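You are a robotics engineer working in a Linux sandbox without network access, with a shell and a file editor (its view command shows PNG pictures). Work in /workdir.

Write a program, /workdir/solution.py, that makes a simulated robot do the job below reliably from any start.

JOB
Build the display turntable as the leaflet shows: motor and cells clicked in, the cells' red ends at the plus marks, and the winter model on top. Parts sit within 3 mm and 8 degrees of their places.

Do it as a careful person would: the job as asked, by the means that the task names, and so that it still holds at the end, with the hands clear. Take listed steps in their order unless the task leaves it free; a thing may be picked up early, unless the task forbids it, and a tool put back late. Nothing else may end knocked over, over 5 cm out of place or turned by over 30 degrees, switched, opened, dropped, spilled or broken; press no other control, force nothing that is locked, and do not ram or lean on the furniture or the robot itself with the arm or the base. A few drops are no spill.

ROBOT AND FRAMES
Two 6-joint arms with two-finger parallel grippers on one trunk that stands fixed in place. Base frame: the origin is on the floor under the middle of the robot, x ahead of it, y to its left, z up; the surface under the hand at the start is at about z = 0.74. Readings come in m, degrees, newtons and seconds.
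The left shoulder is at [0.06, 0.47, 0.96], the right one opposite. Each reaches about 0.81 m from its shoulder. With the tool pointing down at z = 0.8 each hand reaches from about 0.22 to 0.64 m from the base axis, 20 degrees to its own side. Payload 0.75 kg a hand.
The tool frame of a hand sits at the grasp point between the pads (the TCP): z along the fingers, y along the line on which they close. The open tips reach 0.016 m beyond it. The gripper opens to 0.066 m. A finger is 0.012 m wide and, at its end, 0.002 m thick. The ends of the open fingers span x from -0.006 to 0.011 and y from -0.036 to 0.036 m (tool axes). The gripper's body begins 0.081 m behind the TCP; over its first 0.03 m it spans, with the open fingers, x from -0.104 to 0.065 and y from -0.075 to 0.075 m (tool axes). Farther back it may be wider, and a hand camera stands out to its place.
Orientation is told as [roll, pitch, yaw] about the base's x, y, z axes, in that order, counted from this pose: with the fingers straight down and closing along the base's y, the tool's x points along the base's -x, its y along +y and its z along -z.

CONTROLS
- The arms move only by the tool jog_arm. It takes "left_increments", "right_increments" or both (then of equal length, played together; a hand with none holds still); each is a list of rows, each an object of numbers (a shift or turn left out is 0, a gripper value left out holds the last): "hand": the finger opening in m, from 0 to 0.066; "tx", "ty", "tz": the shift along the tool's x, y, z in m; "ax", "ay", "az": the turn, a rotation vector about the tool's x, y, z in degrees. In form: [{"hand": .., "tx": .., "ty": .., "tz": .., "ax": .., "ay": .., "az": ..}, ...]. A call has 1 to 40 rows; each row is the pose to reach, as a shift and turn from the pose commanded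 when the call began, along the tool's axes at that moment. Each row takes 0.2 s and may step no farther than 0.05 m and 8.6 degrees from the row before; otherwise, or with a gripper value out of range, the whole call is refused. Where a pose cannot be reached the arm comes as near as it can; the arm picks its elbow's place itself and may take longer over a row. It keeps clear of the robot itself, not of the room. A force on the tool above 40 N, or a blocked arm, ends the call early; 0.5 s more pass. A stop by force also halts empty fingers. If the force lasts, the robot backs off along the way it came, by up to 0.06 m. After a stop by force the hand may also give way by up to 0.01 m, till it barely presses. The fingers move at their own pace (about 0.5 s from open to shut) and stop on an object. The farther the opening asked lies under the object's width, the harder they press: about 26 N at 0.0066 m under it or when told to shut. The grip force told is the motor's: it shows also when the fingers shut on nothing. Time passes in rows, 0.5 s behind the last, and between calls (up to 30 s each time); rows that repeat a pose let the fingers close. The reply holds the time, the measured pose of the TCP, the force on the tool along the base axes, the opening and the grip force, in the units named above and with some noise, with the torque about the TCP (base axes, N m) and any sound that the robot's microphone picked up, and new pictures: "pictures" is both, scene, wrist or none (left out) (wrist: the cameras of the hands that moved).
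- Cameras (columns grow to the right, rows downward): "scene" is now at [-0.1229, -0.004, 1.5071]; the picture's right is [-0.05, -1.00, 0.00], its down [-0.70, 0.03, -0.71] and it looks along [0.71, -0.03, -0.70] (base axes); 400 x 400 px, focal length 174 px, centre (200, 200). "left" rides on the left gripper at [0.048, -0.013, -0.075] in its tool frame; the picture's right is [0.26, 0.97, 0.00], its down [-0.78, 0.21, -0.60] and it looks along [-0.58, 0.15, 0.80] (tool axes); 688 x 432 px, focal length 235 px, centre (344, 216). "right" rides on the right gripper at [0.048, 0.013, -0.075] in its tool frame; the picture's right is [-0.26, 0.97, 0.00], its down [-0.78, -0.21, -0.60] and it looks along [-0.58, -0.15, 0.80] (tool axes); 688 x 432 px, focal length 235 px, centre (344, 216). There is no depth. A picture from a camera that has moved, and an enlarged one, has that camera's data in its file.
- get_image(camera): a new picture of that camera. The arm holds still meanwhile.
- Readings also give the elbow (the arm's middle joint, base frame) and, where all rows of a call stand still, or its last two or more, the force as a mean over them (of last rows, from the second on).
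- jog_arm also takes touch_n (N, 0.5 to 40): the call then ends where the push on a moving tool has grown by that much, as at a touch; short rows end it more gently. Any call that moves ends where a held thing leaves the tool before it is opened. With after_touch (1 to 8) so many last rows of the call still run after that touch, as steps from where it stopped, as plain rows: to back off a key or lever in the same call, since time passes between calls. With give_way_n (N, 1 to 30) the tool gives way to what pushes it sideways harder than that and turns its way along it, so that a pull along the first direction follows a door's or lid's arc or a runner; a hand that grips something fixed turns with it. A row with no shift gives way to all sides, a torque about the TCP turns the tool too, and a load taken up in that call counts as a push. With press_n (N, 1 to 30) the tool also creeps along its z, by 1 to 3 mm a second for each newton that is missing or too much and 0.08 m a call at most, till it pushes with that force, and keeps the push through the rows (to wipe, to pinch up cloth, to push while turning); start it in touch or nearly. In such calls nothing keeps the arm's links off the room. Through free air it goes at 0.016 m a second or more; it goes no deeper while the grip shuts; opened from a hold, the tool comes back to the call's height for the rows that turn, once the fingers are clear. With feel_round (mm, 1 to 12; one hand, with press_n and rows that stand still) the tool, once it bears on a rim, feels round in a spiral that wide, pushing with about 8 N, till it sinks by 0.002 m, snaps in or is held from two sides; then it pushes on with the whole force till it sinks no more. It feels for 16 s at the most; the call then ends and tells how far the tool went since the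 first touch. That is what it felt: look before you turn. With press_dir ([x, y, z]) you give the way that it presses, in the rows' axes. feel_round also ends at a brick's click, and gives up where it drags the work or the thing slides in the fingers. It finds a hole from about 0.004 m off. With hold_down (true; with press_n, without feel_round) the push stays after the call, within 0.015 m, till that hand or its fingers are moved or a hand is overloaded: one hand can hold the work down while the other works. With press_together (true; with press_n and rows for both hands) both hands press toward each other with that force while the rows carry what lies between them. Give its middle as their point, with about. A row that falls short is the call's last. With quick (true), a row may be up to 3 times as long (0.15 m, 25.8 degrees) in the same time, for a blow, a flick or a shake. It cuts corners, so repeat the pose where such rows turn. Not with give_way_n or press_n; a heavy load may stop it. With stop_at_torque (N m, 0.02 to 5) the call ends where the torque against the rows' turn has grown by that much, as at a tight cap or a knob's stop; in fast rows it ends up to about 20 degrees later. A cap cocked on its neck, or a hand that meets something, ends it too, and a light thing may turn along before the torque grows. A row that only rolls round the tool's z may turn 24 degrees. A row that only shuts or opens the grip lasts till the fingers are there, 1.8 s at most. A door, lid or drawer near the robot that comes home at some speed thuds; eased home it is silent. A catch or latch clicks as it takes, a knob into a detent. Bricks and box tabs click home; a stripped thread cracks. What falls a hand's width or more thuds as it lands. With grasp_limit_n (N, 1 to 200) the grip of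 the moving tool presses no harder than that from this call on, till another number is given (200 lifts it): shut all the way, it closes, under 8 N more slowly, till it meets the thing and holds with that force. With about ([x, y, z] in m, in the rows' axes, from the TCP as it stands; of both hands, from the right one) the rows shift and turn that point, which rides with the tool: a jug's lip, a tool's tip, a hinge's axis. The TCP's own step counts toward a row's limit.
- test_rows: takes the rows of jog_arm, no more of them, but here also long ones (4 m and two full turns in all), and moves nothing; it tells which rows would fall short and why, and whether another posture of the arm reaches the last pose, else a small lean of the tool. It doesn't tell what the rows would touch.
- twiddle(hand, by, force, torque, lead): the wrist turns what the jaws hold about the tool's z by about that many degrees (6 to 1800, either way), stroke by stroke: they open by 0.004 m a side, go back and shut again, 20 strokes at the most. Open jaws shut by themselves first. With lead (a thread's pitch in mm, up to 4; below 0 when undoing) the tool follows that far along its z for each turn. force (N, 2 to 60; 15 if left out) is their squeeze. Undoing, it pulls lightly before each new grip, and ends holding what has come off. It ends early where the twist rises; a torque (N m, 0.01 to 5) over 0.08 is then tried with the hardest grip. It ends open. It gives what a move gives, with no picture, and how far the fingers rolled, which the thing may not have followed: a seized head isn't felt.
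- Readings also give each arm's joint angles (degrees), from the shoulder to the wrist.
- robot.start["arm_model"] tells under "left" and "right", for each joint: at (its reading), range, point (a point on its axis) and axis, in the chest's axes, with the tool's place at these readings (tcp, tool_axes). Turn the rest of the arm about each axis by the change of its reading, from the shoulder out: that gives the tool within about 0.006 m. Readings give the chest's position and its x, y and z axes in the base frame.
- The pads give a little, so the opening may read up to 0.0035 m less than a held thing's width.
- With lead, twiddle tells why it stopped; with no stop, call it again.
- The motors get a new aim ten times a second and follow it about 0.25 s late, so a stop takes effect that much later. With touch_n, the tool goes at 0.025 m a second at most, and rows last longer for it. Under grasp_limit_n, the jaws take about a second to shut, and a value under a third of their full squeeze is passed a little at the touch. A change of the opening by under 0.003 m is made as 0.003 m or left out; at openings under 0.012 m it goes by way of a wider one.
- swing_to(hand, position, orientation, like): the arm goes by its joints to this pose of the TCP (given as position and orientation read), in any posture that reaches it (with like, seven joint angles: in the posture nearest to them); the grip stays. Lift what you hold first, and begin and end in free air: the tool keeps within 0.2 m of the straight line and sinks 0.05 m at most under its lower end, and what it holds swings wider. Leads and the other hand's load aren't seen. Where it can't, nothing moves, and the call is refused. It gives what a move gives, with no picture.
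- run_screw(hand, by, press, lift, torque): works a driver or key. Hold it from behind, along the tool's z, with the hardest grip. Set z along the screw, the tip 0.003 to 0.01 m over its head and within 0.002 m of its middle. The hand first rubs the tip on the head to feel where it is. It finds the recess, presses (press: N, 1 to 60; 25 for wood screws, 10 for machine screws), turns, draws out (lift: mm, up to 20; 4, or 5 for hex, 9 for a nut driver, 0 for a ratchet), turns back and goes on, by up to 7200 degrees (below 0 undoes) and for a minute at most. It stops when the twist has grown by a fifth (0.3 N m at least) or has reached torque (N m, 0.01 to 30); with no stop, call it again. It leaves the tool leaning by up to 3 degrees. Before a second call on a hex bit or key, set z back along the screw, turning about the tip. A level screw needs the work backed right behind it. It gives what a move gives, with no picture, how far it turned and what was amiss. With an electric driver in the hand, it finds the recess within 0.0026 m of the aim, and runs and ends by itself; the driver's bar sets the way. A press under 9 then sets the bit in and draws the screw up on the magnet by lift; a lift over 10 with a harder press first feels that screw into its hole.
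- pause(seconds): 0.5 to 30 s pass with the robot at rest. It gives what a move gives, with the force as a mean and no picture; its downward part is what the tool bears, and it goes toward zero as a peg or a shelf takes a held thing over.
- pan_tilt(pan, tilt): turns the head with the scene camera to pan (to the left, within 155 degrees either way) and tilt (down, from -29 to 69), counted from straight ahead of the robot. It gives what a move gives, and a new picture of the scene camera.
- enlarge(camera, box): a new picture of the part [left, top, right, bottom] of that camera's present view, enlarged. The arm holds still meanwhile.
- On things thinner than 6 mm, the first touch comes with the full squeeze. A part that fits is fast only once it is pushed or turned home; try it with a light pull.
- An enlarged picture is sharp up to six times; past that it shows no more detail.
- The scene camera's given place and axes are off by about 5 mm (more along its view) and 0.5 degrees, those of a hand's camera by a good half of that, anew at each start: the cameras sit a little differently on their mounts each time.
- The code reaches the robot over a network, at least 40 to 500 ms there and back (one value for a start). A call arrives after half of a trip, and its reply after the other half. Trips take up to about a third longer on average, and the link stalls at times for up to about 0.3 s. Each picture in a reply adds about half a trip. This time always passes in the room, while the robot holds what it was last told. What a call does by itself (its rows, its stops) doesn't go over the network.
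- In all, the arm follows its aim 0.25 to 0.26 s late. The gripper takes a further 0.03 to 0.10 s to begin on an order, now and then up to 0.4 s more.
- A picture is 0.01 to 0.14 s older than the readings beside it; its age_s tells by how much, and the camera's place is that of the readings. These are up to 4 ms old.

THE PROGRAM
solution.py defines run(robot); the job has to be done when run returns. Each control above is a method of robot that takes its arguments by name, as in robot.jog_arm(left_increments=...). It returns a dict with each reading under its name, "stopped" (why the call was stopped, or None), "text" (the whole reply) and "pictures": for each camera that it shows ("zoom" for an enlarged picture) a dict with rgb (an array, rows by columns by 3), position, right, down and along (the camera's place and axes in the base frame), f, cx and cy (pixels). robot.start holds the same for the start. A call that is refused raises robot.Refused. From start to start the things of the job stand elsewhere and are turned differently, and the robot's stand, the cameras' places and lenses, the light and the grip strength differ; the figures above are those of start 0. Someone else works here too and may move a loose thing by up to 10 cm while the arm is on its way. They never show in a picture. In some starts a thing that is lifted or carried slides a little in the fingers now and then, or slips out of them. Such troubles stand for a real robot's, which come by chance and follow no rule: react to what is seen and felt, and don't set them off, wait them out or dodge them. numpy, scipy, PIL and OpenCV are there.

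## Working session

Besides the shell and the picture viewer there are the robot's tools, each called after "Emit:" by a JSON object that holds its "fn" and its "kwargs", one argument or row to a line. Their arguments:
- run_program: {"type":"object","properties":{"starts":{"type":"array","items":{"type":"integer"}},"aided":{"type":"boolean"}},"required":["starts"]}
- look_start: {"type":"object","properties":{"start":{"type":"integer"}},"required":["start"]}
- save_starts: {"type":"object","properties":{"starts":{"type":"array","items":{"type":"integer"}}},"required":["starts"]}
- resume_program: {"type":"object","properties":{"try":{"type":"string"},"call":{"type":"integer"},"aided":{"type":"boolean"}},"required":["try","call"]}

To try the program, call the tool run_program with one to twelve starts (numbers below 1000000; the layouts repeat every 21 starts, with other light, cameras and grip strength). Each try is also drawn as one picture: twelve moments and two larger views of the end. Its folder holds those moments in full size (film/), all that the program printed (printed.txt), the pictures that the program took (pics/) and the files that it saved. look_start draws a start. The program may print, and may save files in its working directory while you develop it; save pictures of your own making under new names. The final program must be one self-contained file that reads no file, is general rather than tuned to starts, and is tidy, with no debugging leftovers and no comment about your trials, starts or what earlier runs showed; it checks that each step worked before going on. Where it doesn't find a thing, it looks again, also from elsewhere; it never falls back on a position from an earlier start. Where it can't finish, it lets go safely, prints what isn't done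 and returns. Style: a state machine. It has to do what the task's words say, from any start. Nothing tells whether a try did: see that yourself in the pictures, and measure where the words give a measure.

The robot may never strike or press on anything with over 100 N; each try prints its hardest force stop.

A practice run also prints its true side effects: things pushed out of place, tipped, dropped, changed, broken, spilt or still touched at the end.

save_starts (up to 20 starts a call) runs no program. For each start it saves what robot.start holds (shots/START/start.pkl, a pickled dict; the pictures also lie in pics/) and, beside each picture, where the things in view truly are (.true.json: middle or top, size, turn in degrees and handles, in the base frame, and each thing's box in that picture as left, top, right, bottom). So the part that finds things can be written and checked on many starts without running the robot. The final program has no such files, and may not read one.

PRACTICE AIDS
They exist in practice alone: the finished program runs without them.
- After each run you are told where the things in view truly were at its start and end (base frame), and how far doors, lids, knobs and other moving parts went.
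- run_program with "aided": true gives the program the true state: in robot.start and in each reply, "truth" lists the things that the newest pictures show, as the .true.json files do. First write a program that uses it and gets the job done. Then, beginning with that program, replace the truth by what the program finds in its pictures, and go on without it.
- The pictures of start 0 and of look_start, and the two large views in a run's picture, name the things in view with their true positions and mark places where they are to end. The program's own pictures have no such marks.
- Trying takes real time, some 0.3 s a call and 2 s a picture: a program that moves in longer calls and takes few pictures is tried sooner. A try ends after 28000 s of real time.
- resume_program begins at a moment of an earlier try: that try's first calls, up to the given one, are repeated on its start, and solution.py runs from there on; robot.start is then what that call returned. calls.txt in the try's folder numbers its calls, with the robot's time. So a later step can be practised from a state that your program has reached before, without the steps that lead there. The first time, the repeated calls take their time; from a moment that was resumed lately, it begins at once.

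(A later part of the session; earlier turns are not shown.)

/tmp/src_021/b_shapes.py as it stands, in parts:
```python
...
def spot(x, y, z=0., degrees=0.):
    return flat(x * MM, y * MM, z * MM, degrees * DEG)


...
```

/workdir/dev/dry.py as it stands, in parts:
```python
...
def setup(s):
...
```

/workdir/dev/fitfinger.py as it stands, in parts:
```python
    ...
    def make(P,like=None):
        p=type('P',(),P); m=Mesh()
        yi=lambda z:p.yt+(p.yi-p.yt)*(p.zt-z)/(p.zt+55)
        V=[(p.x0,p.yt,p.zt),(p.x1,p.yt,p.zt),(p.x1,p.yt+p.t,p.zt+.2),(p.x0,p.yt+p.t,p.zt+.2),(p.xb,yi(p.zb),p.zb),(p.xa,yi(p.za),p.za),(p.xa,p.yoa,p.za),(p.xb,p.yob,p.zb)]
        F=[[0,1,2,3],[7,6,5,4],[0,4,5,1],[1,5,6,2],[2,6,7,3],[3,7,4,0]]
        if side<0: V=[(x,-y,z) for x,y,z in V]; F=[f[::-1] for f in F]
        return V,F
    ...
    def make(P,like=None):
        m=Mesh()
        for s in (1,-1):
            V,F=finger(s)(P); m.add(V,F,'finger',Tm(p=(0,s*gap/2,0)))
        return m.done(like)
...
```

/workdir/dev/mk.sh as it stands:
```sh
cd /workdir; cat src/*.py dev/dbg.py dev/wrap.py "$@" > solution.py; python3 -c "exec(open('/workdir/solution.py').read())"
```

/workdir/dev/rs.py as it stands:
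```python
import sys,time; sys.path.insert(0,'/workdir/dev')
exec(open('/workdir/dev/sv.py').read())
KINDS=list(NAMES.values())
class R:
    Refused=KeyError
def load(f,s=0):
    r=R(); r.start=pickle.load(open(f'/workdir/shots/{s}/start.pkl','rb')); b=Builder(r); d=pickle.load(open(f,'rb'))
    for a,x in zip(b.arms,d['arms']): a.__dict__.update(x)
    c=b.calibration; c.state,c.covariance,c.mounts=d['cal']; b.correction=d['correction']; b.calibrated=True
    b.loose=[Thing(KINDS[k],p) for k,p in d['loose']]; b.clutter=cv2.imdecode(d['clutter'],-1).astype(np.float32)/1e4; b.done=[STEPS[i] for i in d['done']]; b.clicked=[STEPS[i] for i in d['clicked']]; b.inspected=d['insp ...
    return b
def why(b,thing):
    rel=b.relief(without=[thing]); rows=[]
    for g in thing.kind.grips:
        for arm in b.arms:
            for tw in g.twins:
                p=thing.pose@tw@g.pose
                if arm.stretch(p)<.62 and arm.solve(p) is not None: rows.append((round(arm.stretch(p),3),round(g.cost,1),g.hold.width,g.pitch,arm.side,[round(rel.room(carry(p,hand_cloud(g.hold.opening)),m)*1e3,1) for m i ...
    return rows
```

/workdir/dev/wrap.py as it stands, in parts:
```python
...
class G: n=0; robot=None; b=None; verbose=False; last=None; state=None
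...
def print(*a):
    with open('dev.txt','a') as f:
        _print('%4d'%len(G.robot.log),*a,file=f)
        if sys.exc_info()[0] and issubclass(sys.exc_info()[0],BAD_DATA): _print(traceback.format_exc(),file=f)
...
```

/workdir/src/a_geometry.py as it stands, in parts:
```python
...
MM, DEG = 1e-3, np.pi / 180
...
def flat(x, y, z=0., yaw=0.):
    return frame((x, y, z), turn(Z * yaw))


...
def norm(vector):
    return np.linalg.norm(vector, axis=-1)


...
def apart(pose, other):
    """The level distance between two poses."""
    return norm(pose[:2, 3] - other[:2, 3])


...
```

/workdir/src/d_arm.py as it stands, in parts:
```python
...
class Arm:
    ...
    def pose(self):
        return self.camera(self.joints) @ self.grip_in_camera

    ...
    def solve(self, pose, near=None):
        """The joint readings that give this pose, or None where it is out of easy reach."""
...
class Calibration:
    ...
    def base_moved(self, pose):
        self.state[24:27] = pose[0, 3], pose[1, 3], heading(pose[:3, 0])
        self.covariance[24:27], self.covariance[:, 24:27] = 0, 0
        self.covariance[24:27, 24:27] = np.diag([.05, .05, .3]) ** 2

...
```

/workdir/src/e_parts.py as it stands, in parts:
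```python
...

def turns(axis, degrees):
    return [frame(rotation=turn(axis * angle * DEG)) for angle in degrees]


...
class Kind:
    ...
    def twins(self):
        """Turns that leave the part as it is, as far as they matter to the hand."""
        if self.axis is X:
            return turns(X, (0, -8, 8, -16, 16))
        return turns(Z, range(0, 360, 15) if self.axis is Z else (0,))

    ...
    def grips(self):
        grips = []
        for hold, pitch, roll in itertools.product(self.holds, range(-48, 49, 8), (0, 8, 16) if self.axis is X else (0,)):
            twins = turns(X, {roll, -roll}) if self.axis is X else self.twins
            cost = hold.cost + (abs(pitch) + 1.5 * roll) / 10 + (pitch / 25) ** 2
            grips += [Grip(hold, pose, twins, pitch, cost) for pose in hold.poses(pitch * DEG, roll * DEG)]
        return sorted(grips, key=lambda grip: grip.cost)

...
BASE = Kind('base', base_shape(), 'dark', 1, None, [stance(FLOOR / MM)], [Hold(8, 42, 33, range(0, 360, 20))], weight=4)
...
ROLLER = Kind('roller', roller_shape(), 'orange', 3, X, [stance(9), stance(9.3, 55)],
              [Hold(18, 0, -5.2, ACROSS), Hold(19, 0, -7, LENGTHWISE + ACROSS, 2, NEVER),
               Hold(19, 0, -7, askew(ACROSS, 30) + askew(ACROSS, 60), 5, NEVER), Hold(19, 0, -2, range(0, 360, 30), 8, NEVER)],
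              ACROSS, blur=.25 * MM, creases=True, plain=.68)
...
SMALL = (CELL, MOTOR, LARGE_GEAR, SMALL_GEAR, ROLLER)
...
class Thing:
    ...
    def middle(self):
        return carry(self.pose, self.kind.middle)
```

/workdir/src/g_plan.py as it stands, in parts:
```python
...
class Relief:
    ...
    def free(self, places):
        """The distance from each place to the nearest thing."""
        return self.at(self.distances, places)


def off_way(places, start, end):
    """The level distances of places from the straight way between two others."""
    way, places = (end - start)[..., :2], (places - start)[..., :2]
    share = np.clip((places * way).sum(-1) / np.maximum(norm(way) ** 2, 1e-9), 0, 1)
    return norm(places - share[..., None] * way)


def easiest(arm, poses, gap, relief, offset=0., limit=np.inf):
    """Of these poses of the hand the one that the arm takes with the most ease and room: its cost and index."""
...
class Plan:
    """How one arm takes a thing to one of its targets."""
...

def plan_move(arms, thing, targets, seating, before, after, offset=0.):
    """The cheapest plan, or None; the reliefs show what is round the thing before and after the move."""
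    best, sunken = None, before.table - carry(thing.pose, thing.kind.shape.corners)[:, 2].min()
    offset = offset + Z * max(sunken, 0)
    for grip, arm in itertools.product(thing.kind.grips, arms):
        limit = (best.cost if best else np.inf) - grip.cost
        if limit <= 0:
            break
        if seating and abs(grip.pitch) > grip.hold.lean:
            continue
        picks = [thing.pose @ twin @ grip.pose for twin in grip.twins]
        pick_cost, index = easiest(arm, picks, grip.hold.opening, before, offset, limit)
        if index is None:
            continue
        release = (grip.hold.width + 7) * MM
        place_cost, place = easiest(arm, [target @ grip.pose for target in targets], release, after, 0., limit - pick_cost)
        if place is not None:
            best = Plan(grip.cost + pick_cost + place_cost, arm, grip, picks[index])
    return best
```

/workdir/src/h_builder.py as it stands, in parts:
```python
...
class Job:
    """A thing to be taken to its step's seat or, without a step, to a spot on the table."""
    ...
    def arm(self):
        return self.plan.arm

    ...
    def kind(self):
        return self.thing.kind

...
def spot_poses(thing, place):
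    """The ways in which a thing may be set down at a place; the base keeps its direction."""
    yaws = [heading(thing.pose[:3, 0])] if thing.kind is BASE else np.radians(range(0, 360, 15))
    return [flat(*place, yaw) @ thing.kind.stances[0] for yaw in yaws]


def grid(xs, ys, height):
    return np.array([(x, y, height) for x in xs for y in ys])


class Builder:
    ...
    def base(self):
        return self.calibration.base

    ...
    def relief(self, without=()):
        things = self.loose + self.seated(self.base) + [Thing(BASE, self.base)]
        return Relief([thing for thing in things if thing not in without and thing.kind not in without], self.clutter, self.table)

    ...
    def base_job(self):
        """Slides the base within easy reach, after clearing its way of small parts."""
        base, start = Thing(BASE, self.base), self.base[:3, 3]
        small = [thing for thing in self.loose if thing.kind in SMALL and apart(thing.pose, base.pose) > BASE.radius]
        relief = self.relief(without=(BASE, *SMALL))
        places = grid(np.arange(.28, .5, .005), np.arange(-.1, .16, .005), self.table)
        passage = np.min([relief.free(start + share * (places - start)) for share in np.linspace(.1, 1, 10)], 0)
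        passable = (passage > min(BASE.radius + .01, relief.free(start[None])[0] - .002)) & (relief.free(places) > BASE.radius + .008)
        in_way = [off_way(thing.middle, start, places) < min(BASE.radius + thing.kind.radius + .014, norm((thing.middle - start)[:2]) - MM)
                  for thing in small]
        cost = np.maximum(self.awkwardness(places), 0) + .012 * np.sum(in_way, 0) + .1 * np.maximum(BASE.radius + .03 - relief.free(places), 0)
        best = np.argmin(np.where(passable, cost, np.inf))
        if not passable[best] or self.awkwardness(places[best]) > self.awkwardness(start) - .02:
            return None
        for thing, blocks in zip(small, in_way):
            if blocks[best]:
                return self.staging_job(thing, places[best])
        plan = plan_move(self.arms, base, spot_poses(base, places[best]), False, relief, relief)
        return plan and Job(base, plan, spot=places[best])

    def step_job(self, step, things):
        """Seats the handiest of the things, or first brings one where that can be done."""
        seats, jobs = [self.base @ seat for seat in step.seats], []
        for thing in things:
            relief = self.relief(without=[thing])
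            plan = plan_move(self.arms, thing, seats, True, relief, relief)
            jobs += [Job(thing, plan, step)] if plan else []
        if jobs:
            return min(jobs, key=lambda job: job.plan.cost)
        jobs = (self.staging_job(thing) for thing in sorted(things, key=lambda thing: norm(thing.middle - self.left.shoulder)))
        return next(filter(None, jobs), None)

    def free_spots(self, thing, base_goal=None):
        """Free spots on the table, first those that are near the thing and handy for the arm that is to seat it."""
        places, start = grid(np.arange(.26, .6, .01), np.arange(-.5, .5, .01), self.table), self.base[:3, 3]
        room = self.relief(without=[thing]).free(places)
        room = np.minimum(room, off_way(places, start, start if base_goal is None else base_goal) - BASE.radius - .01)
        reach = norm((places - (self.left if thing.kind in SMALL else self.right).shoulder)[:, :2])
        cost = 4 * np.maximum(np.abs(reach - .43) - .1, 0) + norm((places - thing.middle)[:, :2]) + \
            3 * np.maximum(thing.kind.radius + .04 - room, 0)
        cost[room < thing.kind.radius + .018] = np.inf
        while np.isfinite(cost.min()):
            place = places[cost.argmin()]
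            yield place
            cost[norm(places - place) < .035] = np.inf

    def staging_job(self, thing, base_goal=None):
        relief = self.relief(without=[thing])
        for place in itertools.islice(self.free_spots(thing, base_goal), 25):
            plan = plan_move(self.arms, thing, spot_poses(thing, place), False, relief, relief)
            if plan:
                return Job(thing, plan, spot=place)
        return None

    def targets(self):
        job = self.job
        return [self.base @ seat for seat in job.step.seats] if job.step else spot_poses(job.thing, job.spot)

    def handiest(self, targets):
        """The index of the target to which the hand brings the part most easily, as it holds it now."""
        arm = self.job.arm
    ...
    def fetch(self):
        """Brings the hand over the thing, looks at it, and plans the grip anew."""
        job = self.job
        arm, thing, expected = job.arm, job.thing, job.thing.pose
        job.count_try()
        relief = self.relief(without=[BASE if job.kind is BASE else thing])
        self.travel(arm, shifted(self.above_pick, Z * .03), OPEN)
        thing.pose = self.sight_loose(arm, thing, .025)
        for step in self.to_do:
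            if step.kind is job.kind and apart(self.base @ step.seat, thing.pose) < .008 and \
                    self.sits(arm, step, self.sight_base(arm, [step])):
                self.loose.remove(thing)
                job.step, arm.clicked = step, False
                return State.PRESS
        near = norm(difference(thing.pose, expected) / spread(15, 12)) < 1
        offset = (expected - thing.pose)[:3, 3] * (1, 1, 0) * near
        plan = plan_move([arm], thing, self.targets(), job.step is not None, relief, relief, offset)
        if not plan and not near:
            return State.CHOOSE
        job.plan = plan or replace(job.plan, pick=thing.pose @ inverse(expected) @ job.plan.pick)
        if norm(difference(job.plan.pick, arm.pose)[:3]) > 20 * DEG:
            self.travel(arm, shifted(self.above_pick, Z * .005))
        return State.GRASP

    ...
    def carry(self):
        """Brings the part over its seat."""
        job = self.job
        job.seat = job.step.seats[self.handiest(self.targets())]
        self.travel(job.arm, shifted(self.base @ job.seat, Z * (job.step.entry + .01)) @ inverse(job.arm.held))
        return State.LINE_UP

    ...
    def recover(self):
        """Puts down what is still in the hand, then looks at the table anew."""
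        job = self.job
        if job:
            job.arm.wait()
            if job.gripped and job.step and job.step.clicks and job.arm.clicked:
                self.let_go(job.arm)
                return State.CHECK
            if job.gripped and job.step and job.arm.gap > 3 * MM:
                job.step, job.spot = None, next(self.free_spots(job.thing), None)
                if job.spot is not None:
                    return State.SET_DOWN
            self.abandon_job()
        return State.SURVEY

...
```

```bash
cd /workdir; python3 - <<'E'
def sub(f,a,b,n=1):
    s=open(f).read(); assert s.count(a)>=1,(f,a); open(f,'w').write(s.replace(a,b))
sub('src/e_parts.py',"itertools.product(self.holds, range(-48, 49, 8), ","itertools.product(self.holds, PITCHES, ")
sub('src/e_parts.py',"def turns(axis, degrees):","PITCHES = -44, *range(-40, 41, 8), 44\n\n\ndef turns(axis, degrees):")
E
sh dev/mk.sh; timeout 550 python3 dev/dry.py 13; python3 - <<'E'
exec(open('/workdir/dev/rs.py').read())
exec(open('/workdir/dev/dry.py').read().split("if __name__")[0])
b=setup(13); t=min((t for t in b.loose if t.kind is ROLLER),key=lambda t:norm(t.middle[:2]-(.653,-.056)))
b.calibration.base_moved(flat(.33,.04))
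for r in sorted(why(b,t),key=lambda r:r[0])[:12]: print(r)
E
```

```text
13 13s rolL>(0.28 0.18)0/1 basR>(0.32 0.03)-16/3 celL0/2 celL-16/4 motL0/1 larL0/0 smaL>(0.58 0.37)-24/6 smaL0/0 rolL0/2 rolL0/2 TROUBLE the roller cannot be taken where it lies
(np.float64(0.577), 10.7, 19, -44, 'right', [np.float64(-5.4), np.float64(-5.4), np.float64(-5.4)], True)
(np.float64(0.579), 7.5, 18, -44, 'right', [np.float64(3.8), np.float64(3.8), np.float64(3.8)], True)
(np.float64(0.579), 7.5, 18, 44, 'right', [np.float64(-26.8), np.float64(-26.8), np.float64(-26.8)], True)
(np.float64(0.581), 9.5, 19, -44, 'right', [np.float64(2.0), np.float64(2.0), np.float64(2.0)], True)
(np.float64(0.581), 9.5, 19, 44, 'right', [np.float64(-28.6), np.float64(-28.6), np.float64(-28.6)], True)
(np.float64(0.582), 10.7, 19, -44, 'right', [np.float64(1.8), np.float64(1.8), np.float64(1.8)], True)
(np.float64(0.582), 10.7, 19, 44, 'right', [np.float64(-16.1), np.float64(-18.3), np.float64(-18.3)], True)
```

```bash
cd /workdir; python3 - <<'E'
exec(open('/workdir/dev/rs.py').read())
exec(open('/workdir/dev/dry.py').read().split("if __name__")[0])
b=setup(13); t=min((t for t in b.loose if t.kind is ROLLER),key=lambda t:norm(t.middle[:2]-(.653,-.056)))
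b.calibration.base_moved(flat(.33,.04)); b.loose=[x for x in b.loose if x.kind not in SMALL or x is t]
rel=b.relief(without=[t]); arm=b.right
for g in ROLLER.grips:
    c,i=easiest(arm,[t.pose@tw@g.pose for tw in g.twins],g.hold.opening,rel)
    if i is not None:
        print(g.pitch,g.hold.width,c,np.degrees(arm.solve(t.pose@g.twins[i]@g.pose)).round(1)); G=g
for n,p in enumerate(b.free_spots(t)):
    c,i=easiest(arm,[x@G.pose for x in spot_poses(t,p)],.025,rel)
    if n<60: print(n,p[:2],round(c,1),end='; ')
E
```

```text
-44 18 5.546113095101354 [ 36.4  68.4  43.3 -12.2  25.1  16.3]
0 [0.46 0.13] inf; 1 [0.49 0.16] inf; 2 [0.44 0.16] inf; 3 [0.51 0.19] inf; 4 [0.47 0.19] inf; 5 [0.41 0.18] inf; 6 [0.48 0.1 ] inf; 7 [0.41 0.22] inf; 8 [0.51 0.13] inf; 9 [0.38 0.2 ] inf; 10 [0.53 0.16] inf; 11 [0.41 0.26] inf; 12 [0.38 0.24] inf; 13 [0.34 0.2 ] inf; 14 [0.55 0.19] inf; 15 [0.57 0.32] inf; 16 [0.56 0.28] inf; 17 [0.58 0.36] inf; 18 [0.34 0.24] inf; 19 [0.41 0.3 ] inf; 20 [0.38 0.28] inf; 21 [0.36 0.17] 7.1; 22 [0.3  0.19] inf; 23 [0.46 0.07] 3.7; 24 [0.56 0.24] inf; 25 [0.3  0.23] inf; 26 [0.56 0.39] inf; 27 [0.5  0.07] 4.6; 28 [0.34 0.28] inf; 29 [0.26 0.18] inf; 30 [0.41 0.34] inf; 31 [0.38 0.32] inf; 32 [0.52 0.39] inf; 33 [0.53 0.1 ] inf; 34 [0.55 0.13] inf; 35 [0.48 0.39] inf; 36 [0.58 0.21] inf; 37 [0.58 0.42] inf; 38 [0.59 0.26] inf; 39 [0.54 0.42] inf; 40 [0.43 0.38] inf; 41 [0.48 0.04] 2.7; 42 [0.38 0.36] inf; 43 [0.57 0.16] inf; 44 [0.5  0.42] inf; 45 [0.45 0.41] inf; 46 [0.56 0.45] inf; 47 [0.4 0.4] inf; 48 [0.26 0.22] inf; 49 [0.52 0.45] inf; 50 [0.47 0.44] inf; 51 [0.59 0.47] inf; 52 [0.34 0.32] inf; 53 [0.42 0.43] inf; 54 [0.54 0.48] inf; 55 [0.49 0.47] inf; 56 [0.3  0.27] inf; 57 [0.44 0.46] inf; 58 [0.52 0.04] 4.0; 59 [0.39 0.45] inf; 
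```

```bash
cd /workdir; python3 - <<'E'
def sub(f,a,b,n=1):
    s=open(f).read(); assert s.count(a)>=1,(f,a); open(f,'w').write(s.replace(a,b))
s=open('src/g_plan.py').read()
i=s.index('def plan_move')
s=s[:i]+'''def plan_move(arms, thing, relief, targets=(), seating=False, offset=0.):
    """The cheapest plan that takes the thing up and, if there are targets, to one of them; or None."""
    best, sunken = None, relief.table - carry(thing.pose, thing.kind.shape.corners)[:, 2].min()
    for grip, arm in itertools.product(thing.kind.grips, arms):
        limit = (best.cost if best else np.inf) - grip.cost
        if limit <= 0:
            break
        if seating and abs(grip.pitch) > grip.hold.lean:
            continue
        picks = [thing.pose @ twin @ grip.pose for twin in grip.twins]
        cost, index = easiest(arm, picks, grip.hold.opening, relief, offset + Z * max(sunken, 0), limit)
        if targets and cost < limit:
            places = [target @ grip.pose for target in targets]
            cost += easiest(arm, places, (grip.hold.width + 7) * MM, relief, 0., limit - cost)[0]
        if cost < limit:
            best = Plan(grip.cost + cost, arm, grip, picks[index])
    return best
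'''
open('src/g_plan.py','w').write(s)
f='src/h_builder.py'
sub(f,"plan_move(self.arms, base, spot_poses(base, places[best]), False, relief, relief)","plan_move(self.arms, base, relief, spot_poses(base, places[best]))")
sub(f,"return self.staging_job(thing, places[best])","return self.staging_job(thing, (start, places[best]))")
sub(f,"plan_move([arm], thing, self.targets(), job.step is not None, relief, relief, offset)","plan_move([arm], thing, relief, self.targets(), job.step is not None, offset)")
sub(f,"next(self.free_spots(job.thing), None)","next(self.free_spots(job.thing, job.arm), None)")
s=open(f).read()
i=s.index('    def step_job'); j=s.index('    def targets(self)')
s=s[:i]+'''    def step_job(self, step, things):
        """Seats the handiest of the things; failing that brings one nearer, or clears the way to one."""
        seats, jobs = [self.base @ seat for seat in step.seats], []
        for thing in things:
            plan = plan_move(self.arms, thing, self.relief(without=[thing]), seats, seating=True)
            jobs += [Job(thing, plan, step)] if plan else []
        if jobs:
            return min(jobs, key=lambda job: job.plan.cost)
        things = sorted(things, key=lambda thing: norm(thing.middle - self.left.shoulder))
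        return first(make(thing) for make in (self.staging_job, self.clearing_job) for thing in things)

    def free_spots(self, thing, arm, way=None):
        """Free spots on the table beside a way, first those near the thing, this arm and the one that is to seat it."""
        places = grid(np.arange(.26, .6, .01), np.arange(-.5, .5, .01), self.table)
        room = self.relief(without=[thing]).free(places)
        room = np.minimum(room, off_way(places, *(way or [self.base[:3, 3]] * 2)) - BASE.radius - .01)
        own, other = (norm((places - each.shoulder)[:, :2]) for each in (arm, self.left if thing.kind in SMALL else self.right))
        cost = 4 * np.maximum(np.abs(other - .43) - .1, 0) + 6 * np.maximum(own - .62, 0)
        cost += norm((places - thing.middle)[:, :2]) + 3 * np.maximum(thing.kind.radius + .04 - room, 0)
        cost[room < thing.kind.radius + .018] = np.inf
        while np.isfinite(cost.min()):
            place = places[cost.argmin()]
            yield place
            cost[norm(places - place) < .035] = np.inf

    def staging_job(self, thing, way=None):
        """Takes a thing to a free spot."""
        relief = self.relief(without=[thing])
        lift = plan_move(self.arms, thing, relief)
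        for place in itertools.islice(self.free_spots(thing, lift.arm, way), 30) if lift else ():
            plan = plan_move(self.arms, thing, relief, spot_poses(thing, place))
            if plan:
                return Job(thing, plan, spot=place)
        return None

    def clearing_job(self, thing):
        """Moves away a neighbour that keeps the hand from the thing."""
        for other in sorted(self.loose, key=lambda other: apart(other.pose, thing.pose) - other.kind.radius)[:5]:
            lift = other is not thing and plan_move(self.arms, thing, self.relief(without=[thing, other]))
            if lift:
                return self.staging_job(other, (thing.middle, carry(lift.pick, -Z * .15)))
        return None

'''+s[j:]
s=s.replace('''def grid(xs''','''def first(options):
    return next(filter(None, options), None)


def grid(xs''')
open(f,'w').write(s)
E
sh dev/mk.sh; timeout 550 python3 dev/dry.py 13 11 6 3 14
```

```text
13 4s rolL>(0.26 0.15)0/1 basR>(0.32 0.03)-16/3 celL0/2 celL-16/4 motL0/1 larL0/0 smaL>(0.58 0.37)-24/6 smaL0/0 rolL0/2 rolL0/2 rolR>(0.46 0.00)-44/15 rolL16/6 plaR-8/1 modR0/1
11 5s basR>(0.33 0.04)-8/1 celL0/3 celL0/1 motL0/1 larL>(0.49 0.16)-24/5 larL0/0 smaL0/0 rolL-8/6 rolL>(0.58 0.40)-32/14 rolL0/2 rolL>(0.49 0.16)-44/19 rolL0/2 plaR0/1 modR0/1
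6 3s basR>(0.33 0.04)-16/3 celL0/2 celL>(0.48 0.19)0/4 celL0/1 motL-8/2 larL0/0 smaL>(0.58 0.41)-32/8 smaL0/0 rolL0/2 rolL8/5 rolL-24/6 plaR0/1 modR-8/2
3 6s larL>(0.42 0.19)-8/2 motL>(0.34 0.19)0/0 basR>(0.33 0.04)-40/13 celL0/3 celL0/1 motL0/0 larL0/0 smaR-8/2 rolL0/6 rolL>(0.50 0.18)32/10 rolL0/2 rolL>(0.58 0.41)-32/15 rolL0/2 plaR0/1 modR0/2
14 5s larL>(0.47 0.17)0/0 rolR>(0.26 -0.08)0/1 basR>(0.33 0.04)-32/9 celL0/2 celL0/1 motL-8/1 larL0/0 smaL0/0 rolR0/2 rolL-24/7 rolL>(0.58 0.37)-32/15 rolL0/2 plaR0/1 modR>(0.58 -0.37)32/17 modR0/2
```

Emit:
{"fn": "run_program", "kwargs": {
  "starts": [0,1,2,3,5,6,7,8,10,11,13,14],
  "aided": true
}}

```text
start 0: the program ran to its end; ended at 754 s after 580 calls; force stops 0; side effects: none; picture: runs/022_start0/film.png
truly, at the start (base frame, m): turntable base middle [0.557, 0.032, 0.768], turned -91.0 degrees; small gear middle [0.569, 0.177, 0.746], turned 102.0 degrees; large gear middle [0.676, 0.297, 0.746], turned -86.0 degrees; orange roller middle [0.42, 0.108, 0.749], turned 151.0 degrees; turntable platter middle [0.447, -0.248, 0.758], turned 16.0 degrees; mounted winter model middle [0.46, -0.432, 0.766], turned -118.0 degrees; small motor middle [0.377, 0.027, 0.752], turned -135.0 degrees; green cell middle [0.459, 0.186, 0.747], turned -166.0 degrees; green cell middle [0.36, 0.119, 0.747], turned 4.0 degrees; cell rest middle [0.496, 0.285, 0.745], turned -90.0 degrees; roller rest middle [0.606, 0.285, 0.744], turned -90.0 degrees
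truly, at the end (base frame, m): turntable base middle [0.331, 0.039, 0.768], turned -92.0 degrees; large gear middle [0.333, 0.039, 0.772], turned 75.0 degrees; orange roller middle [0.295, -0.022, 0.775], turned 58.0 degrees; turntable platter middle [0.333, 0.04, 0.784], turned -17.0 degrees; mounted winter model middle [0.318, 0.041, 0.813], turned -92.0 degrees; green cell middle [0.272, 0.041, 0.757], turned -92.0 degrees; green cell middle [0.302, 0.04, 0.757], turned -92.0 degrees; model tool chest middle [0.221, 0.69, 0.748], turned -80.0 degrees; turret shell middle [0.306, 0.708, 0.752], turned -84.0 degrees; cell rest middle [0.496, 0.285, 0.745], turned -90.0 degrees; model gun middle [0.388, 0.787, 0.746], turned -87.0 degrees

start 1: the program ran to its end; ended at 827 s after 577 calls; force stops 0; side effects: none; picture: runs/022_start1/film.png
truly, at the start (base frame, m): turntable base middle [0.551, -0.082, 0.768], turned -16.0 degrees; small gear middle [0.374, 0.084, 0.746], turned 125.0 degrees; large gear middle [0.64, 0.153, 0.746], turned -20.0 degrees; orange roller middle [0.345, 0.253, 0.749], turned 35.0 degrees; orange roller middle [0.699, 0.432, 0.749], turned 78.0 degrees; orange roller middle [0.489, 0.16, 0.749], turned 101.0 degrees; turntable platter middle [0.581, -0.308, 0.758], turned 179.0 degrees; mounted winter model middle [0.582, -0.489, 0.766], turned 11.0 degrees; small motor middle [0.46, 0.066, 0.752], turned -93.0 degrees; green cell middle [0.463, 0.222, 0.751], turned 18.0 degrees; green cell middle [0.354, 0.159, 0.747], turned -46.0 degrees; cell rest middle [0.507, 0.255, 0.745], turned -81.0 degrees; roller rest middle [0.606, 0.285, 0.744], turned -90.0 degrees
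truly, at the end (base frame, m): turntable base middle [0.332, 0.024, 0.768], turned -47.0 degrees; large gear middle [0.333, 0.025, 0.772], turned 175.0 degrees; orange roller middle [0.349, -0.045, 0.775], turned 103.0 degrees; turntable platter middle [0.333, 0.026, 0.784], turned -138.0 degrees; mounted winter model middle [0.321, 0.015, 0.813], turned -48.0 degrees; green cell middle [0.288, -0.016, 0.757], turned -47.0 degrees; green cell middle [0.311, 0.005, 0.757], turned -47.0 degrees; model tool chest middle [0.221, 0.69, 0.748], turned -80.0 degrees; turret shell middle [0.306, 0.708, 0.752], turned -84.0 degrees; model gun middle [0.388, 0.787, 0.746], turned -87.0 degrees; cell rest middle [0.507, 0.255, 0.745], turned -81.0 degrees

start 2: the program ran to its end; ended at 723 s after 559 calls; force stops 0; side effects: none; picture: runs/022_start2/film.png
truly, at the start (base frame, m): turntable base middle [0.481, -0.016, 0.768], turned -87.0 degrees; small gear middle [0.633, -0.052, 0.746], turned -156.0 degrees; large gear middle [0.642, 0.138, 0.746], turned -73.0 degrees; turntable platter middle [0.581, -0.259, 0.758], turned -69.0 degrees; mounted winter model middle [0.377, -0.504, 0.766], turned -89.0 degrees; green cell middle [0.401, 0.139, 0.747], turned -31.0 degrees; turret shell middle [0.306, 0.708, 0.752], turned -84.0 degrees; model tool chest middle [0.221, 0.69, 0.748], turned -80.0 degrees; model fuel can middle [0.291, 0.62, 0.751], turned -75.0 degrees; model gun middle [0.388, 0.787, 0.746], turned -87.0 degrees; armoured car chassis middle [0.351, 1.03, 0.772], turned -90.0 degrees
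truly, at the end (base frame, m): turntable base middle [0.341, 0.027, 0.768], turned -109.0 degrees; small gear middle [0.633, -0.052, 0.746], turned -156.0 degrees; large gear middle [0.342, 0.027, 0.772], turned 27.0 degrees; orange roller middle [0.544, 0.141, 0.749], turned -58.0 degrees; turntable platter middle [0.581, -0.259, 0.758], turned -69.0 degrees; mounted winter model middle [0.377, -0.504, 0.766], turned -89.0 degrees; small motor middle [0.392, 0.07, 0.76], turned -17.0 degrees; green cell middle [0.285, 0.047, 0.757], turned -109.0 degrees; green cell middle [0.314, 0.037, 0.757], turned -109.0 degrees; model tool chest middle [0.221, 0.69, 0.748], turned -80.0 degrees; turret shell middle [0.306, 0.708, 0.752], turned -84.0 degrees; cell rest middle [0.497, 0.318, 0.745], turned -105.0 degrees

start 3: the program ran to its end; ended at 1302 s after 710 calls; force stops 0; side effects: none; picture: runs/022_start3/film.png
truly, at the start (base frame, m): turntable base middle [0.591, -0.004, 0.768], turned -4.0 degrees; small gear middle [0.467, -0.144, 0.746], turned -119.0 degrees; large gear middle [0.42, 0.001, 0.746], turned -15.0 degrees; orange roller middle [0.584, 0.149, 0.749], turned 45.0 degrees; orange roller middle [0.671, 0.18, 0.749], turned 179.0 degrees; orange roller middle [0.736, 0.324, 0.749], turned 124.0 degrees; turntable platter middle [0.418, -0.292, 0.758], turned 174.0 degrees; mounted winter model middle [0.605, -0.353, 0.766], turned 9.0 degrees; small motor middle [0.379, 0.131, 0.752], turned 122.0 degrees; green cell middle [0.387, 0.384, 0.747], turned 8.0 degrees; green cell middle [0.334, 0.261, 0.747], turned -84.0 degrees; cell rest middle [0.496, 0.285, 0.745], turned -90.0 degrees; roller rest middle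 [0.606, 0.285, 0.744], turned -90.0 degrees
truly, at the end (base frame, m): turntable base middle [0.334, 0.048, 0.768], turned -51.0 degrees; large gear middle [0.336, 0.048, 0.772], turned 130.0 degrees; orange roller middle [0.347, -0.023, 0.775], turned -81.0 degrees; turntable platter middle [0.336, 0.049, 0.784], turned -72.0 degrees; mounted winter model middle [0.324, 0.039, 0.813], turned -51.0 degrees; green cell middle [0.289, 0.011, 0.757], turned -51.0 degrees; green cell middle [0.312, 0.03, 0.757], turned -51.0 degrees; model tool chest middle [0.221, 0.69, 0.748], turned -80.0 degrees; turret shell middle [0.306, 0.708, 0.752], turned -84.0 degrees; model aerial middle [0.466, 0.63, 0.776], turned -90.0 degrees; cell rest middle [0.496, 0.285, 0.745], turned -90.0 degrees

start 5: the program ran to its end; ended at 758 s after 478 calls; force stops 0; side effects: none; picture: runs/022_start5/film.png
truly, at the start (base frame, m): turntable base middle [0.59, -0.032, 0.768], turned 99.0 degrees; small gear middle [0.727, 0.234, 0.746], turned 118.0 degrees; large gear middle [0.443, 0.405, 0.746], turned -104.0 degrees; orange roller middle [0.473, 0.369, 0.749], turned 49.0 degrees; orange roller middle [0.533, 0.132, 0.749], turned -127.0 degrees; orange roller middle [0.705, 0.384, 0.749], turned -154.0 degrees; turntable platter middle [0.546, -0.261, 0.758], turned -84.0 degrees; mounted winter model middle [0.58, -0.441, 0.766], turned 61.0 degrees; small motor middle [0.439, 0.122, 0.752], turned -35.0 degrees; green cell middle [0.411, 0.233, 0.747], turned -64.0 degrees; cell rest middle [0.51, 0.234, 0.745], turned -90.0 degrees; roller rest middle [0.606, 0.285, 0.744], turned -90.0 degrees; model aerial middle [0.466, 0.63, 0.776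], turned -90.0 degrees; model fuel can middle [0.291, 0.62, 0.751], turned -75.0 degrees
truly, at the end (base frame, m): turntable base middle [0.336, 0.02, 0.768], turned 39.0 degrees; large gear middle [0.336, 0.021, 0.772], turned -155.0 degrees; orange roller middle [0.533, 0.132, 0.749], turned -127.0 degrees; turntable platter middle [0.546, -0.261, 0.758], turned -84.0 degrees; mounted winter model middle [0.58, -0.441, 0.766], turned 61.0 degrees; small motor middle [0.27, 0.011, 0.76], turned -131.0 degrees; green cell middle [0.374, -0.026, 0.757], turned 39.0 degrees; green cell middle [0.355, -0.002, 0.757], turned 39.0 degrees; model tool chest middle [0.221, 0.69, 0.748], turned -80.0 degrees; turret shell middle [0.306, 0.708, 0.752], turned -84.0 degrees

start 6: the program ran to its end; ended at 812 s after 351 calls; force stops 0; side effects: none; picture: runs/022_start6/film.png
truly, at the start (base frame, m): turntable base middle [0.495, -0.035, 0.768], turned -88.0 degrees; small gear middle [0.711, 0.28, 0.746], turned -90.0 degrees; large gear middle [0.386, 0.277, 0.746], turned 85.0 degrees; orange roller middle [0.662, 0.351, 0.749], turned 121.0 degrees; orange roller middle [0.393, 0.173, 0.749], turned -127.0 degrees; orange roller middle [0.621, 0.176, 0.749], turned -35.0 degrees; turntable platter middle [0.392, -0.28, 0.758], turned -177.0 degrees; mounted winter model middle [0.624, -0.405, 0.766], turned -106.0 degrees; small motor middle [0.543, 0.139, 0.752], turned -166.0 degrees; green cell middle [0.54, 0.295, 0.752], turned -170.0 degrees; green cell middle [0.509, 0.208, 0.747], turned 173.0 degrees; cell rest middle [0.501, 0.305, 0.745], turned -96.0 degrees; roller rest middle [0.606, 0.285, 0.744], turned -90.0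 degrees; turntable leaflet middle [0.746, -0.09, 0.873], turned -80.0 degrees
truly, at the end (base frame, m): turntable base middle [0.334, 0.032, 0.768], turned -102.0 degrees; small gear middle [0.711, 0.28, 0.746], turned -90.0 degrees; large gear middle [0.386, 0.277, 0.746], turned 85.0 degrees; orange roller middle [0.621, 0.176, 0.749], turned -35.0 degrees; turntable platter middle [0.392, -0.28, 0.758], turned -177.0 degrees; mounted winter model middle [0.624, -0.405, 0.766], turned -106.0 degrees; small motor middle [0.543, 0.139, 0.752], turned -166.0 degrees; green cell middle [0.306, 0.038, 0.757], turned -102.0 degrees; model fuel can middle [0.291, 0.62, 0.751], turned -75.0 degrees; model tool chest middle [0.221, 0.69, 0.748], turned -80.0 degrees; turret shell middle [0.306, 0.708, 0.752], turned -84.0 degrees; cell rest middle [0.501, 0.305, 0.745], turned -96.0 degrees

start 7: the program ran to its end; ended at 725 s after 503 calls; force stops 0; side effects: none; picture: runs/022_start7/film.png
truly, at the start (base frame, m): turntable base middle [0.375, -0.073, 0.768], turned 97.0 degrees; small gear middle [0.512, -0.104, 0.746], turned -170.0 degrees; large gear middle [0.659, 0.18, 0.746], turned 0.0 degrees; orange roller middle [0.544, -0.047, 0.749], turned 174.0 degrees; orange roller middle [0.433, 0.162, 0.749], turned -68.0 degrees; turntable platter middle [0.59, -0.264, 0.758], turned -178.0 degrees; mounted winter model middle [0.567, -0.472, 0.766], turned 3.0 degrees; small motor middle [0.58, 0.157, 0.752], turned -82.0 degrees; green cell middle [0.398, 0.402, 0.747], turned -147.0 degrees; green cell middle [0.442, 0.277, 0.747], turned -105.0 degrees; cell rest middle [0.511, 0.291, 0.745], turned -76.0 degrees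; roller rest middle [0.606, 0.285, 0.744], turned -90.0 degrees
truly, at the end (base frame, m): turntable base middle [0.331, 0.036, 0.768], turned 94.0 degrees; small gear middle [0.298, 0.001, 0.772], turned -153.0 degrees; large gear middle [0.329, 0.036, 0.772], turned 45.0 degrees; orange roller middle [0.37, -0.024, 0.775], turned -56.0 degrees; turntable platter middle [0.33, 0.037, 0.784], turned -142.0 degrees; mounted winter model middle [0.345, 0.038, 0.813], turned 93.0 degrees; small motor middle [0.3, -0.023, 0.76], turned -150.0 degrees; green cell middle [0.389, 0.04, 0.757], turned 94.0 degrees; green cell middle [0.359, 0.038, 0.757], turned 94.0 degrees; model tool chest middle [0.221, 0.69, 0.748], turned -80.0 degrees; turret shell middle [0.306, 0.708, 0.752], turned -84.0 degrees; cell rest middle [0.511, 0.291, 0.745], turned -76.0 degrees

start 8: the program ran to its end; ended at 767 s after 580 calls; force stops 0; side effects: none; picture: runs/022_start8/film.png
truly, at the start (base frame, m): turntable base middle [0.545, -0.035, 0.768], turned -174.0 degrees; small gear middle [0.463, 0.206, 0.746], turned -141.0 degrees; large gear middle [0.63, 0.136, 0.746], turned 149.0 degrees; orange roller middle [0.733, 0.31, 0.749], turned -149.0 degrees; orange roller middle [0.657, 0.412, 0.749], turned 57.0 degrees; turntable platter middle [0.528, -0.269, 0.758], turned -16.0 degrees; mounted winter model middle [0.593, -0.45, 0.766], turned 76.0 degrees; small motor middle [0.472, 0.109, 0.752], turned 1.0 degrees; green cell middle [0.599, 0.431, 0.747], turned -131.0 degrees; green cell middle [0.396, 0.232, 0.747], turned -31.0 degrees; cell rest middle [0.546, 0.285, 0.745], turned -90.0 degrees; roller rest middle [0.656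, 0.285, 0.744], turned -90.0 degrees
truly, at the end (base frame, m): turntable base middle [0.339, 0.035, 0.768], turned 147.0 degrees; small gear middle [0.348, -0.012, 0.772], turned -176.0 degrees; large gear middle [0.338, 0.034, 0.772], turned -140.0 degrees; orange roller middle [0.306, 0.098, 0.775], turned -63.0 degrees; orange roller middle [0.299, -0.026, 0.775], turned 57.0 degrees; orange roller middle [0.41, 0.031, 0.775], turned -3.0 degrees; turntable platter middle [0.339, 0.035, 0.784], turned 11.0 degrees; mounted winter model middle [0.347, 0.047, 0.813], turned 146.0 degrees; small motor middle [0.368, -0.025, 0.76], turned -168.0 degrees; green cell middle [0.354, 0.06, 0.757], turned 148.0 degrees; green cell middle [0.371, 0.085, 0.758], turned 148.0 degrees; model fuel can middle [0.271, 0.62, 0.751], turned -105.0 degrees; model tool chest middle [0.271, 0.69, 0.748], turned -80.0 degrees; turret shell middle [0.356, 0.708, 0.752], turned -84.0 degrees; model aerial middle [0.516, 0.63, 0.776], turned -90.0 degrees

start 10: the program ran to its end; ended at 822 s after 448 calls; force stops 0; side effects: none; picture: runs/022_start10/film.png
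truly, at the start (base frame, m): turntable base middle [0.567, -0.014, 0.768], turned -88.0 degrees; small gear middle [0.522, 0.137, 0.746], turned 101.0 degrees; large gear middle [0.286, -0.008, 0.746], turned 134.0 degrees; orange roller middle [0.58, 0.186, 0.749], turned 85.0 degrees; orange roller middle [0.387, 0.168, 0.749], turned -142.0 degrees; turntable platter middle [0.573, -0.261, 0.758], turned 1.0 degrees; mounted winter model middle [0.402, -0.394, 0.766], turned 146.0 degrees; small motor middle [0.315, 0.095, 0.752], turned -140.0 degrees; green cell middle [0.533, 0.353, 0.747], turned -64.0 degrees; green cell middle [0.32, 0.185, 0.747], turned -103.0 degrees; cell rest middle [0.496, 0.285, 0.745], turned -90.0 degrees; roller rest middle [0.606, 0.285, 0.744], turned -90.0 degrees
truly, at the end (base frame, m): turntable base middle [0.371, 0.04, 0.768], turned -96.0 degrees; small gear middle [0.522, 0.137, 0.746], turned 101.0 degrees; large gear middle [0.265, -0.012, 0.746], turned 142.0 degrees; orange roller middle [0.58, 0.186, 0.749], turned 85.0 degrees; orange roller middle [0.387, 0.168, 0.749], turned -142.0 degrees; turntable platter middle [0.573, -0.261, 0.758], turned 1.0 degrees; mounted winter model middle [0.402, -0.394, 0.766], turned 146.0 degrees; small motor middle [0.293, 0.107, 0.752], turned -158.0 degrees; green cell middle [0.533, 0.353, 0.747], turned -64.0 degrees; green cell middle [0.32, 0.185, 0.747], turned -103.0 degrees; model tool chest middle [0.221, 0.69, 0.748], turned -80.0 degrees; turret shell middle [0.306, 0.708, 0.752], turned -84.0 degrees; cell rest middle [0.496, 0.285, 0.745], turned -90.0 degrees; model gun middle [0.388, 0.787, 0.746], turned -87.0 degrees

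start 11: the program ran to its end; ended at 780 s after 554 calls; force stops 0; side effects: none; picture: runs/022_start11/film.png
truly, at the start (base frame, m): turntable base middle [0.388, -0.035, 0.768], turned -178.0 degrees; small gear middle [0.565, 0.391, 0.746], turned -43.0 degrees; large gear middle [0.603, 0.113, 0.746], turned -93.0 degrees; orange roller middle [0.724, 0.268, 0.749], turned -85.0 degrees; orange roller middle [0.52, 0.075, 0.749], turned -148.0 degrees; orange roller middle [0.629, 0.035, 0.749], turned 85.0 degrees; turntable platter middle [0.481, -0.272, 0.758], turned 8.0 degrees; mounted winter model middle [0.532, -0.466, 0.766], turned 38.0 degrees; small motor middle [0.493, 0.179, 0.752], turned -148.0 degrees; green cell middle [0.412, 0.345, 0.747], turned -144.0 degrees; green cell middle [0.347, 0.184, 0.747], turned -21.0 degrees; cell rest middle [0.496, 0.285, 0.745], turned -90.0 degrees; roller rest middle [0.606, 0.285, 0.744], turned -90.0 degrees
truly, at the end (base frame, m): turntable base middle [0.341, 0.033, 0.768], turned -167.0 degrees; small gear middle [0.381, 0.007, 0.772], turned -60.0 degrees; large gear middle [0.341, 0.032, 0.772], turned -35.0 degrees; orange roller middle [0.394, 0.081, 0.775], turned 43.0 degrees; orange roller middle [0.357, -0.039, 0.775], turned 103.0 degrees; orange roller middle [0.272, 0.053, 0.775], turned 162.0 degrees; turntable platter middle [0.341, 0.032, 0.784], turned 36.0 degrees; mounted winter model middle [0.339, 0.047, 0.813], turned -168.0 degrees; small motor middle [0.404, 0.012, 0.76], turned -121.0 degrees; green cell middle [0.328, 0.09, 0.757], turned -167.0 degrees; green cell middle [0.334, 0.061, 0.757], turned -167.0 degrees; model tool chest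 middle [0.221, 0.69, 0.748], turned -80.0 degrees; turret shell middle [0.306, 0.708, 0.752], turned -84.0 degrees; cell rest middle [0.496, 0.285, 0.745], turned -90.0 degrees; model gun middle [0.388, 0.787, 0.746], turned -87.0 degrees

start 13: the program ran to its end; ended at 1011 s after 716 calls; force stops 0; side effects: none; picture: runs/022_start13/film.png
truly, at the start (base frame, m): turntable base middle [0.518, -0.046, 0.768], turned -174.0 degrees; small gear middle [0.706, 0.359, 0.746], turned -45.0 degrees; large gear middle [0.369, 0.223, 0.746], turned -136.0 degrees; orange roller middle [0.653, -0.056, 0.749], turned 29.0 degrees; orange roller middle [0.457, 0.177, 0.749], turned 144.0 degrees; orange roller middle [0.321, 0.006, 0.749], turned 12.0 degrees; turntable platter middle [0.585, -0.264, 0.758], turned -85.0 degrees; mounted winter model middle [0.56, -0.461, 0.766], turned 179.0 degrees; small motor middle [0.451, 0.111, 0.752], turned -3.0 degrees; green cell middle [0.557, 0.231, 0.747], turned -36.0 degrees; green cell middle [0.587, 0.14, 0.747], turned 124.0 degrees; cell rest middle [0.496, 0.285, 0.745], turned -90.0 degrees
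truly, at the end (base frame, m): turntable base middle [0.333, 0.041, 0.768], turned 167.0 degrees; small gear middle [0.358, -0.001, 0.772], turned 169.0 degrees; large gear middle [0.333, 0.039, 0.772], turned -163.0 degrees; orange roller middle [0.402, 0.06, 0.775], turned -163.0 degrees; turntable platter middle [0.585, -0.264, 0.758], turned -85.0 degrees; mounted winter model middle [0.56, -0.461, 0.766], turned 179.0 degrees; small motor middle [0.381, -0.006, 0.76], turned 14.0 degrees; green cell middle [0.34, 0.069, 0.757], turned 167.0 degrees; green cell middle [0.347, 0.098, 0.757], turned 167.0 degrees; model tool chest middle [0.221, 0.69, 0.748], turned -80.0 degrees; turret shell middle [0.306, 0.708, 0.752], turned -84.0 degrees; cell rest middle [0.496, 0.285, 0.745], turned -90.0 degrees; model gun middle [0.388, 0.787, 0.746], turned -87.0 degrees

start 14: the program ran to its end; ended at 882 s after 583 calls; force stops 0; side effects: none; picture: runs/022_start14/film.png
truly, at the start (base frame, m): turntable base middle [0.579, -0.025, 0.768], turned 178.0 degrees; small gear middle [0.363, 0.205, 0.746], turned -149.0 degrees; large gear middle [0.443, 0.132, 0.746], turned -148.0 degrees; orange roller middle [0.592, 0.108, 0.749], turned -19.0 degrees; orange roller middle [0.451, -0.066, 0.749], turned 131.0 degrees; orange roller middle [0.731, 0.292, 0.749], turned 130.0 degrees; turntable platter middle [0.482, -0.276, 0.758], turned -176.0 degrees; mounted winter model middle [0.706, -0.356, 0.766], turned -12.0 degrees; small motor middle [0.545, 0.171, 0.752], turned -85.0 degrees; green cell middle [0.362, 0.316, 0.747], turned 8.0 degrees; green cell middle [0.554, 0.262, 0.747], turned 86.0 degrees; cell rest middle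 [0.496, 0.285, 0.745], turned -90.0 degrees; turntable leaflet middle [0.792, -0.03, 0.873], turned -90.0 degrees
truly, at the end (base frame, m): turntable base middle [0.34, 0.041, 0.768], turned 140.0 degrees; small gear middle [0.344, -0.007, 0.772], turned -160.0 degrees; large gear middle [0.34, 0.04, 0.772], turned -159.0 degrees; orange roller middle [0.411, 0.028, 0.775], turned -10.0 degrees; orange roller middle [0.293, -0.015, 0.775], turned 50.0 degrees; orange roller middle [0.316, 0.108, 0.775], turned -70.0 degrees; turntable platter middle [0.34, 0.041, 0.784], turned 174.0 degrees; mounted winter model middle [0.35, 0.053, 0.813], turned 139.0 degrees; small motor middle [0.362, -0.022, 0.76], turned -112.0 degrees; green cell middle [0.359, 0.063, 0.757], turned 140.0 degrees; green cell middle [0.378, 0.086, 0.757], turned 140.0 degrees; model fuel can middle [0.291, 0.62, 0.751], turned -75.0 degrees; model tool chest middle [0.221, 0.69, 0.748], turned -80.0 degrees; turret shell middle [0.306, 0.708, 0.752], turned -84.0 degrees; cell rest middle [0.496, 0.285, 0.745], turned -90.0 degrees; model gun middle [0.388, 0.787, 0.746], turned -87.0 degrees
```

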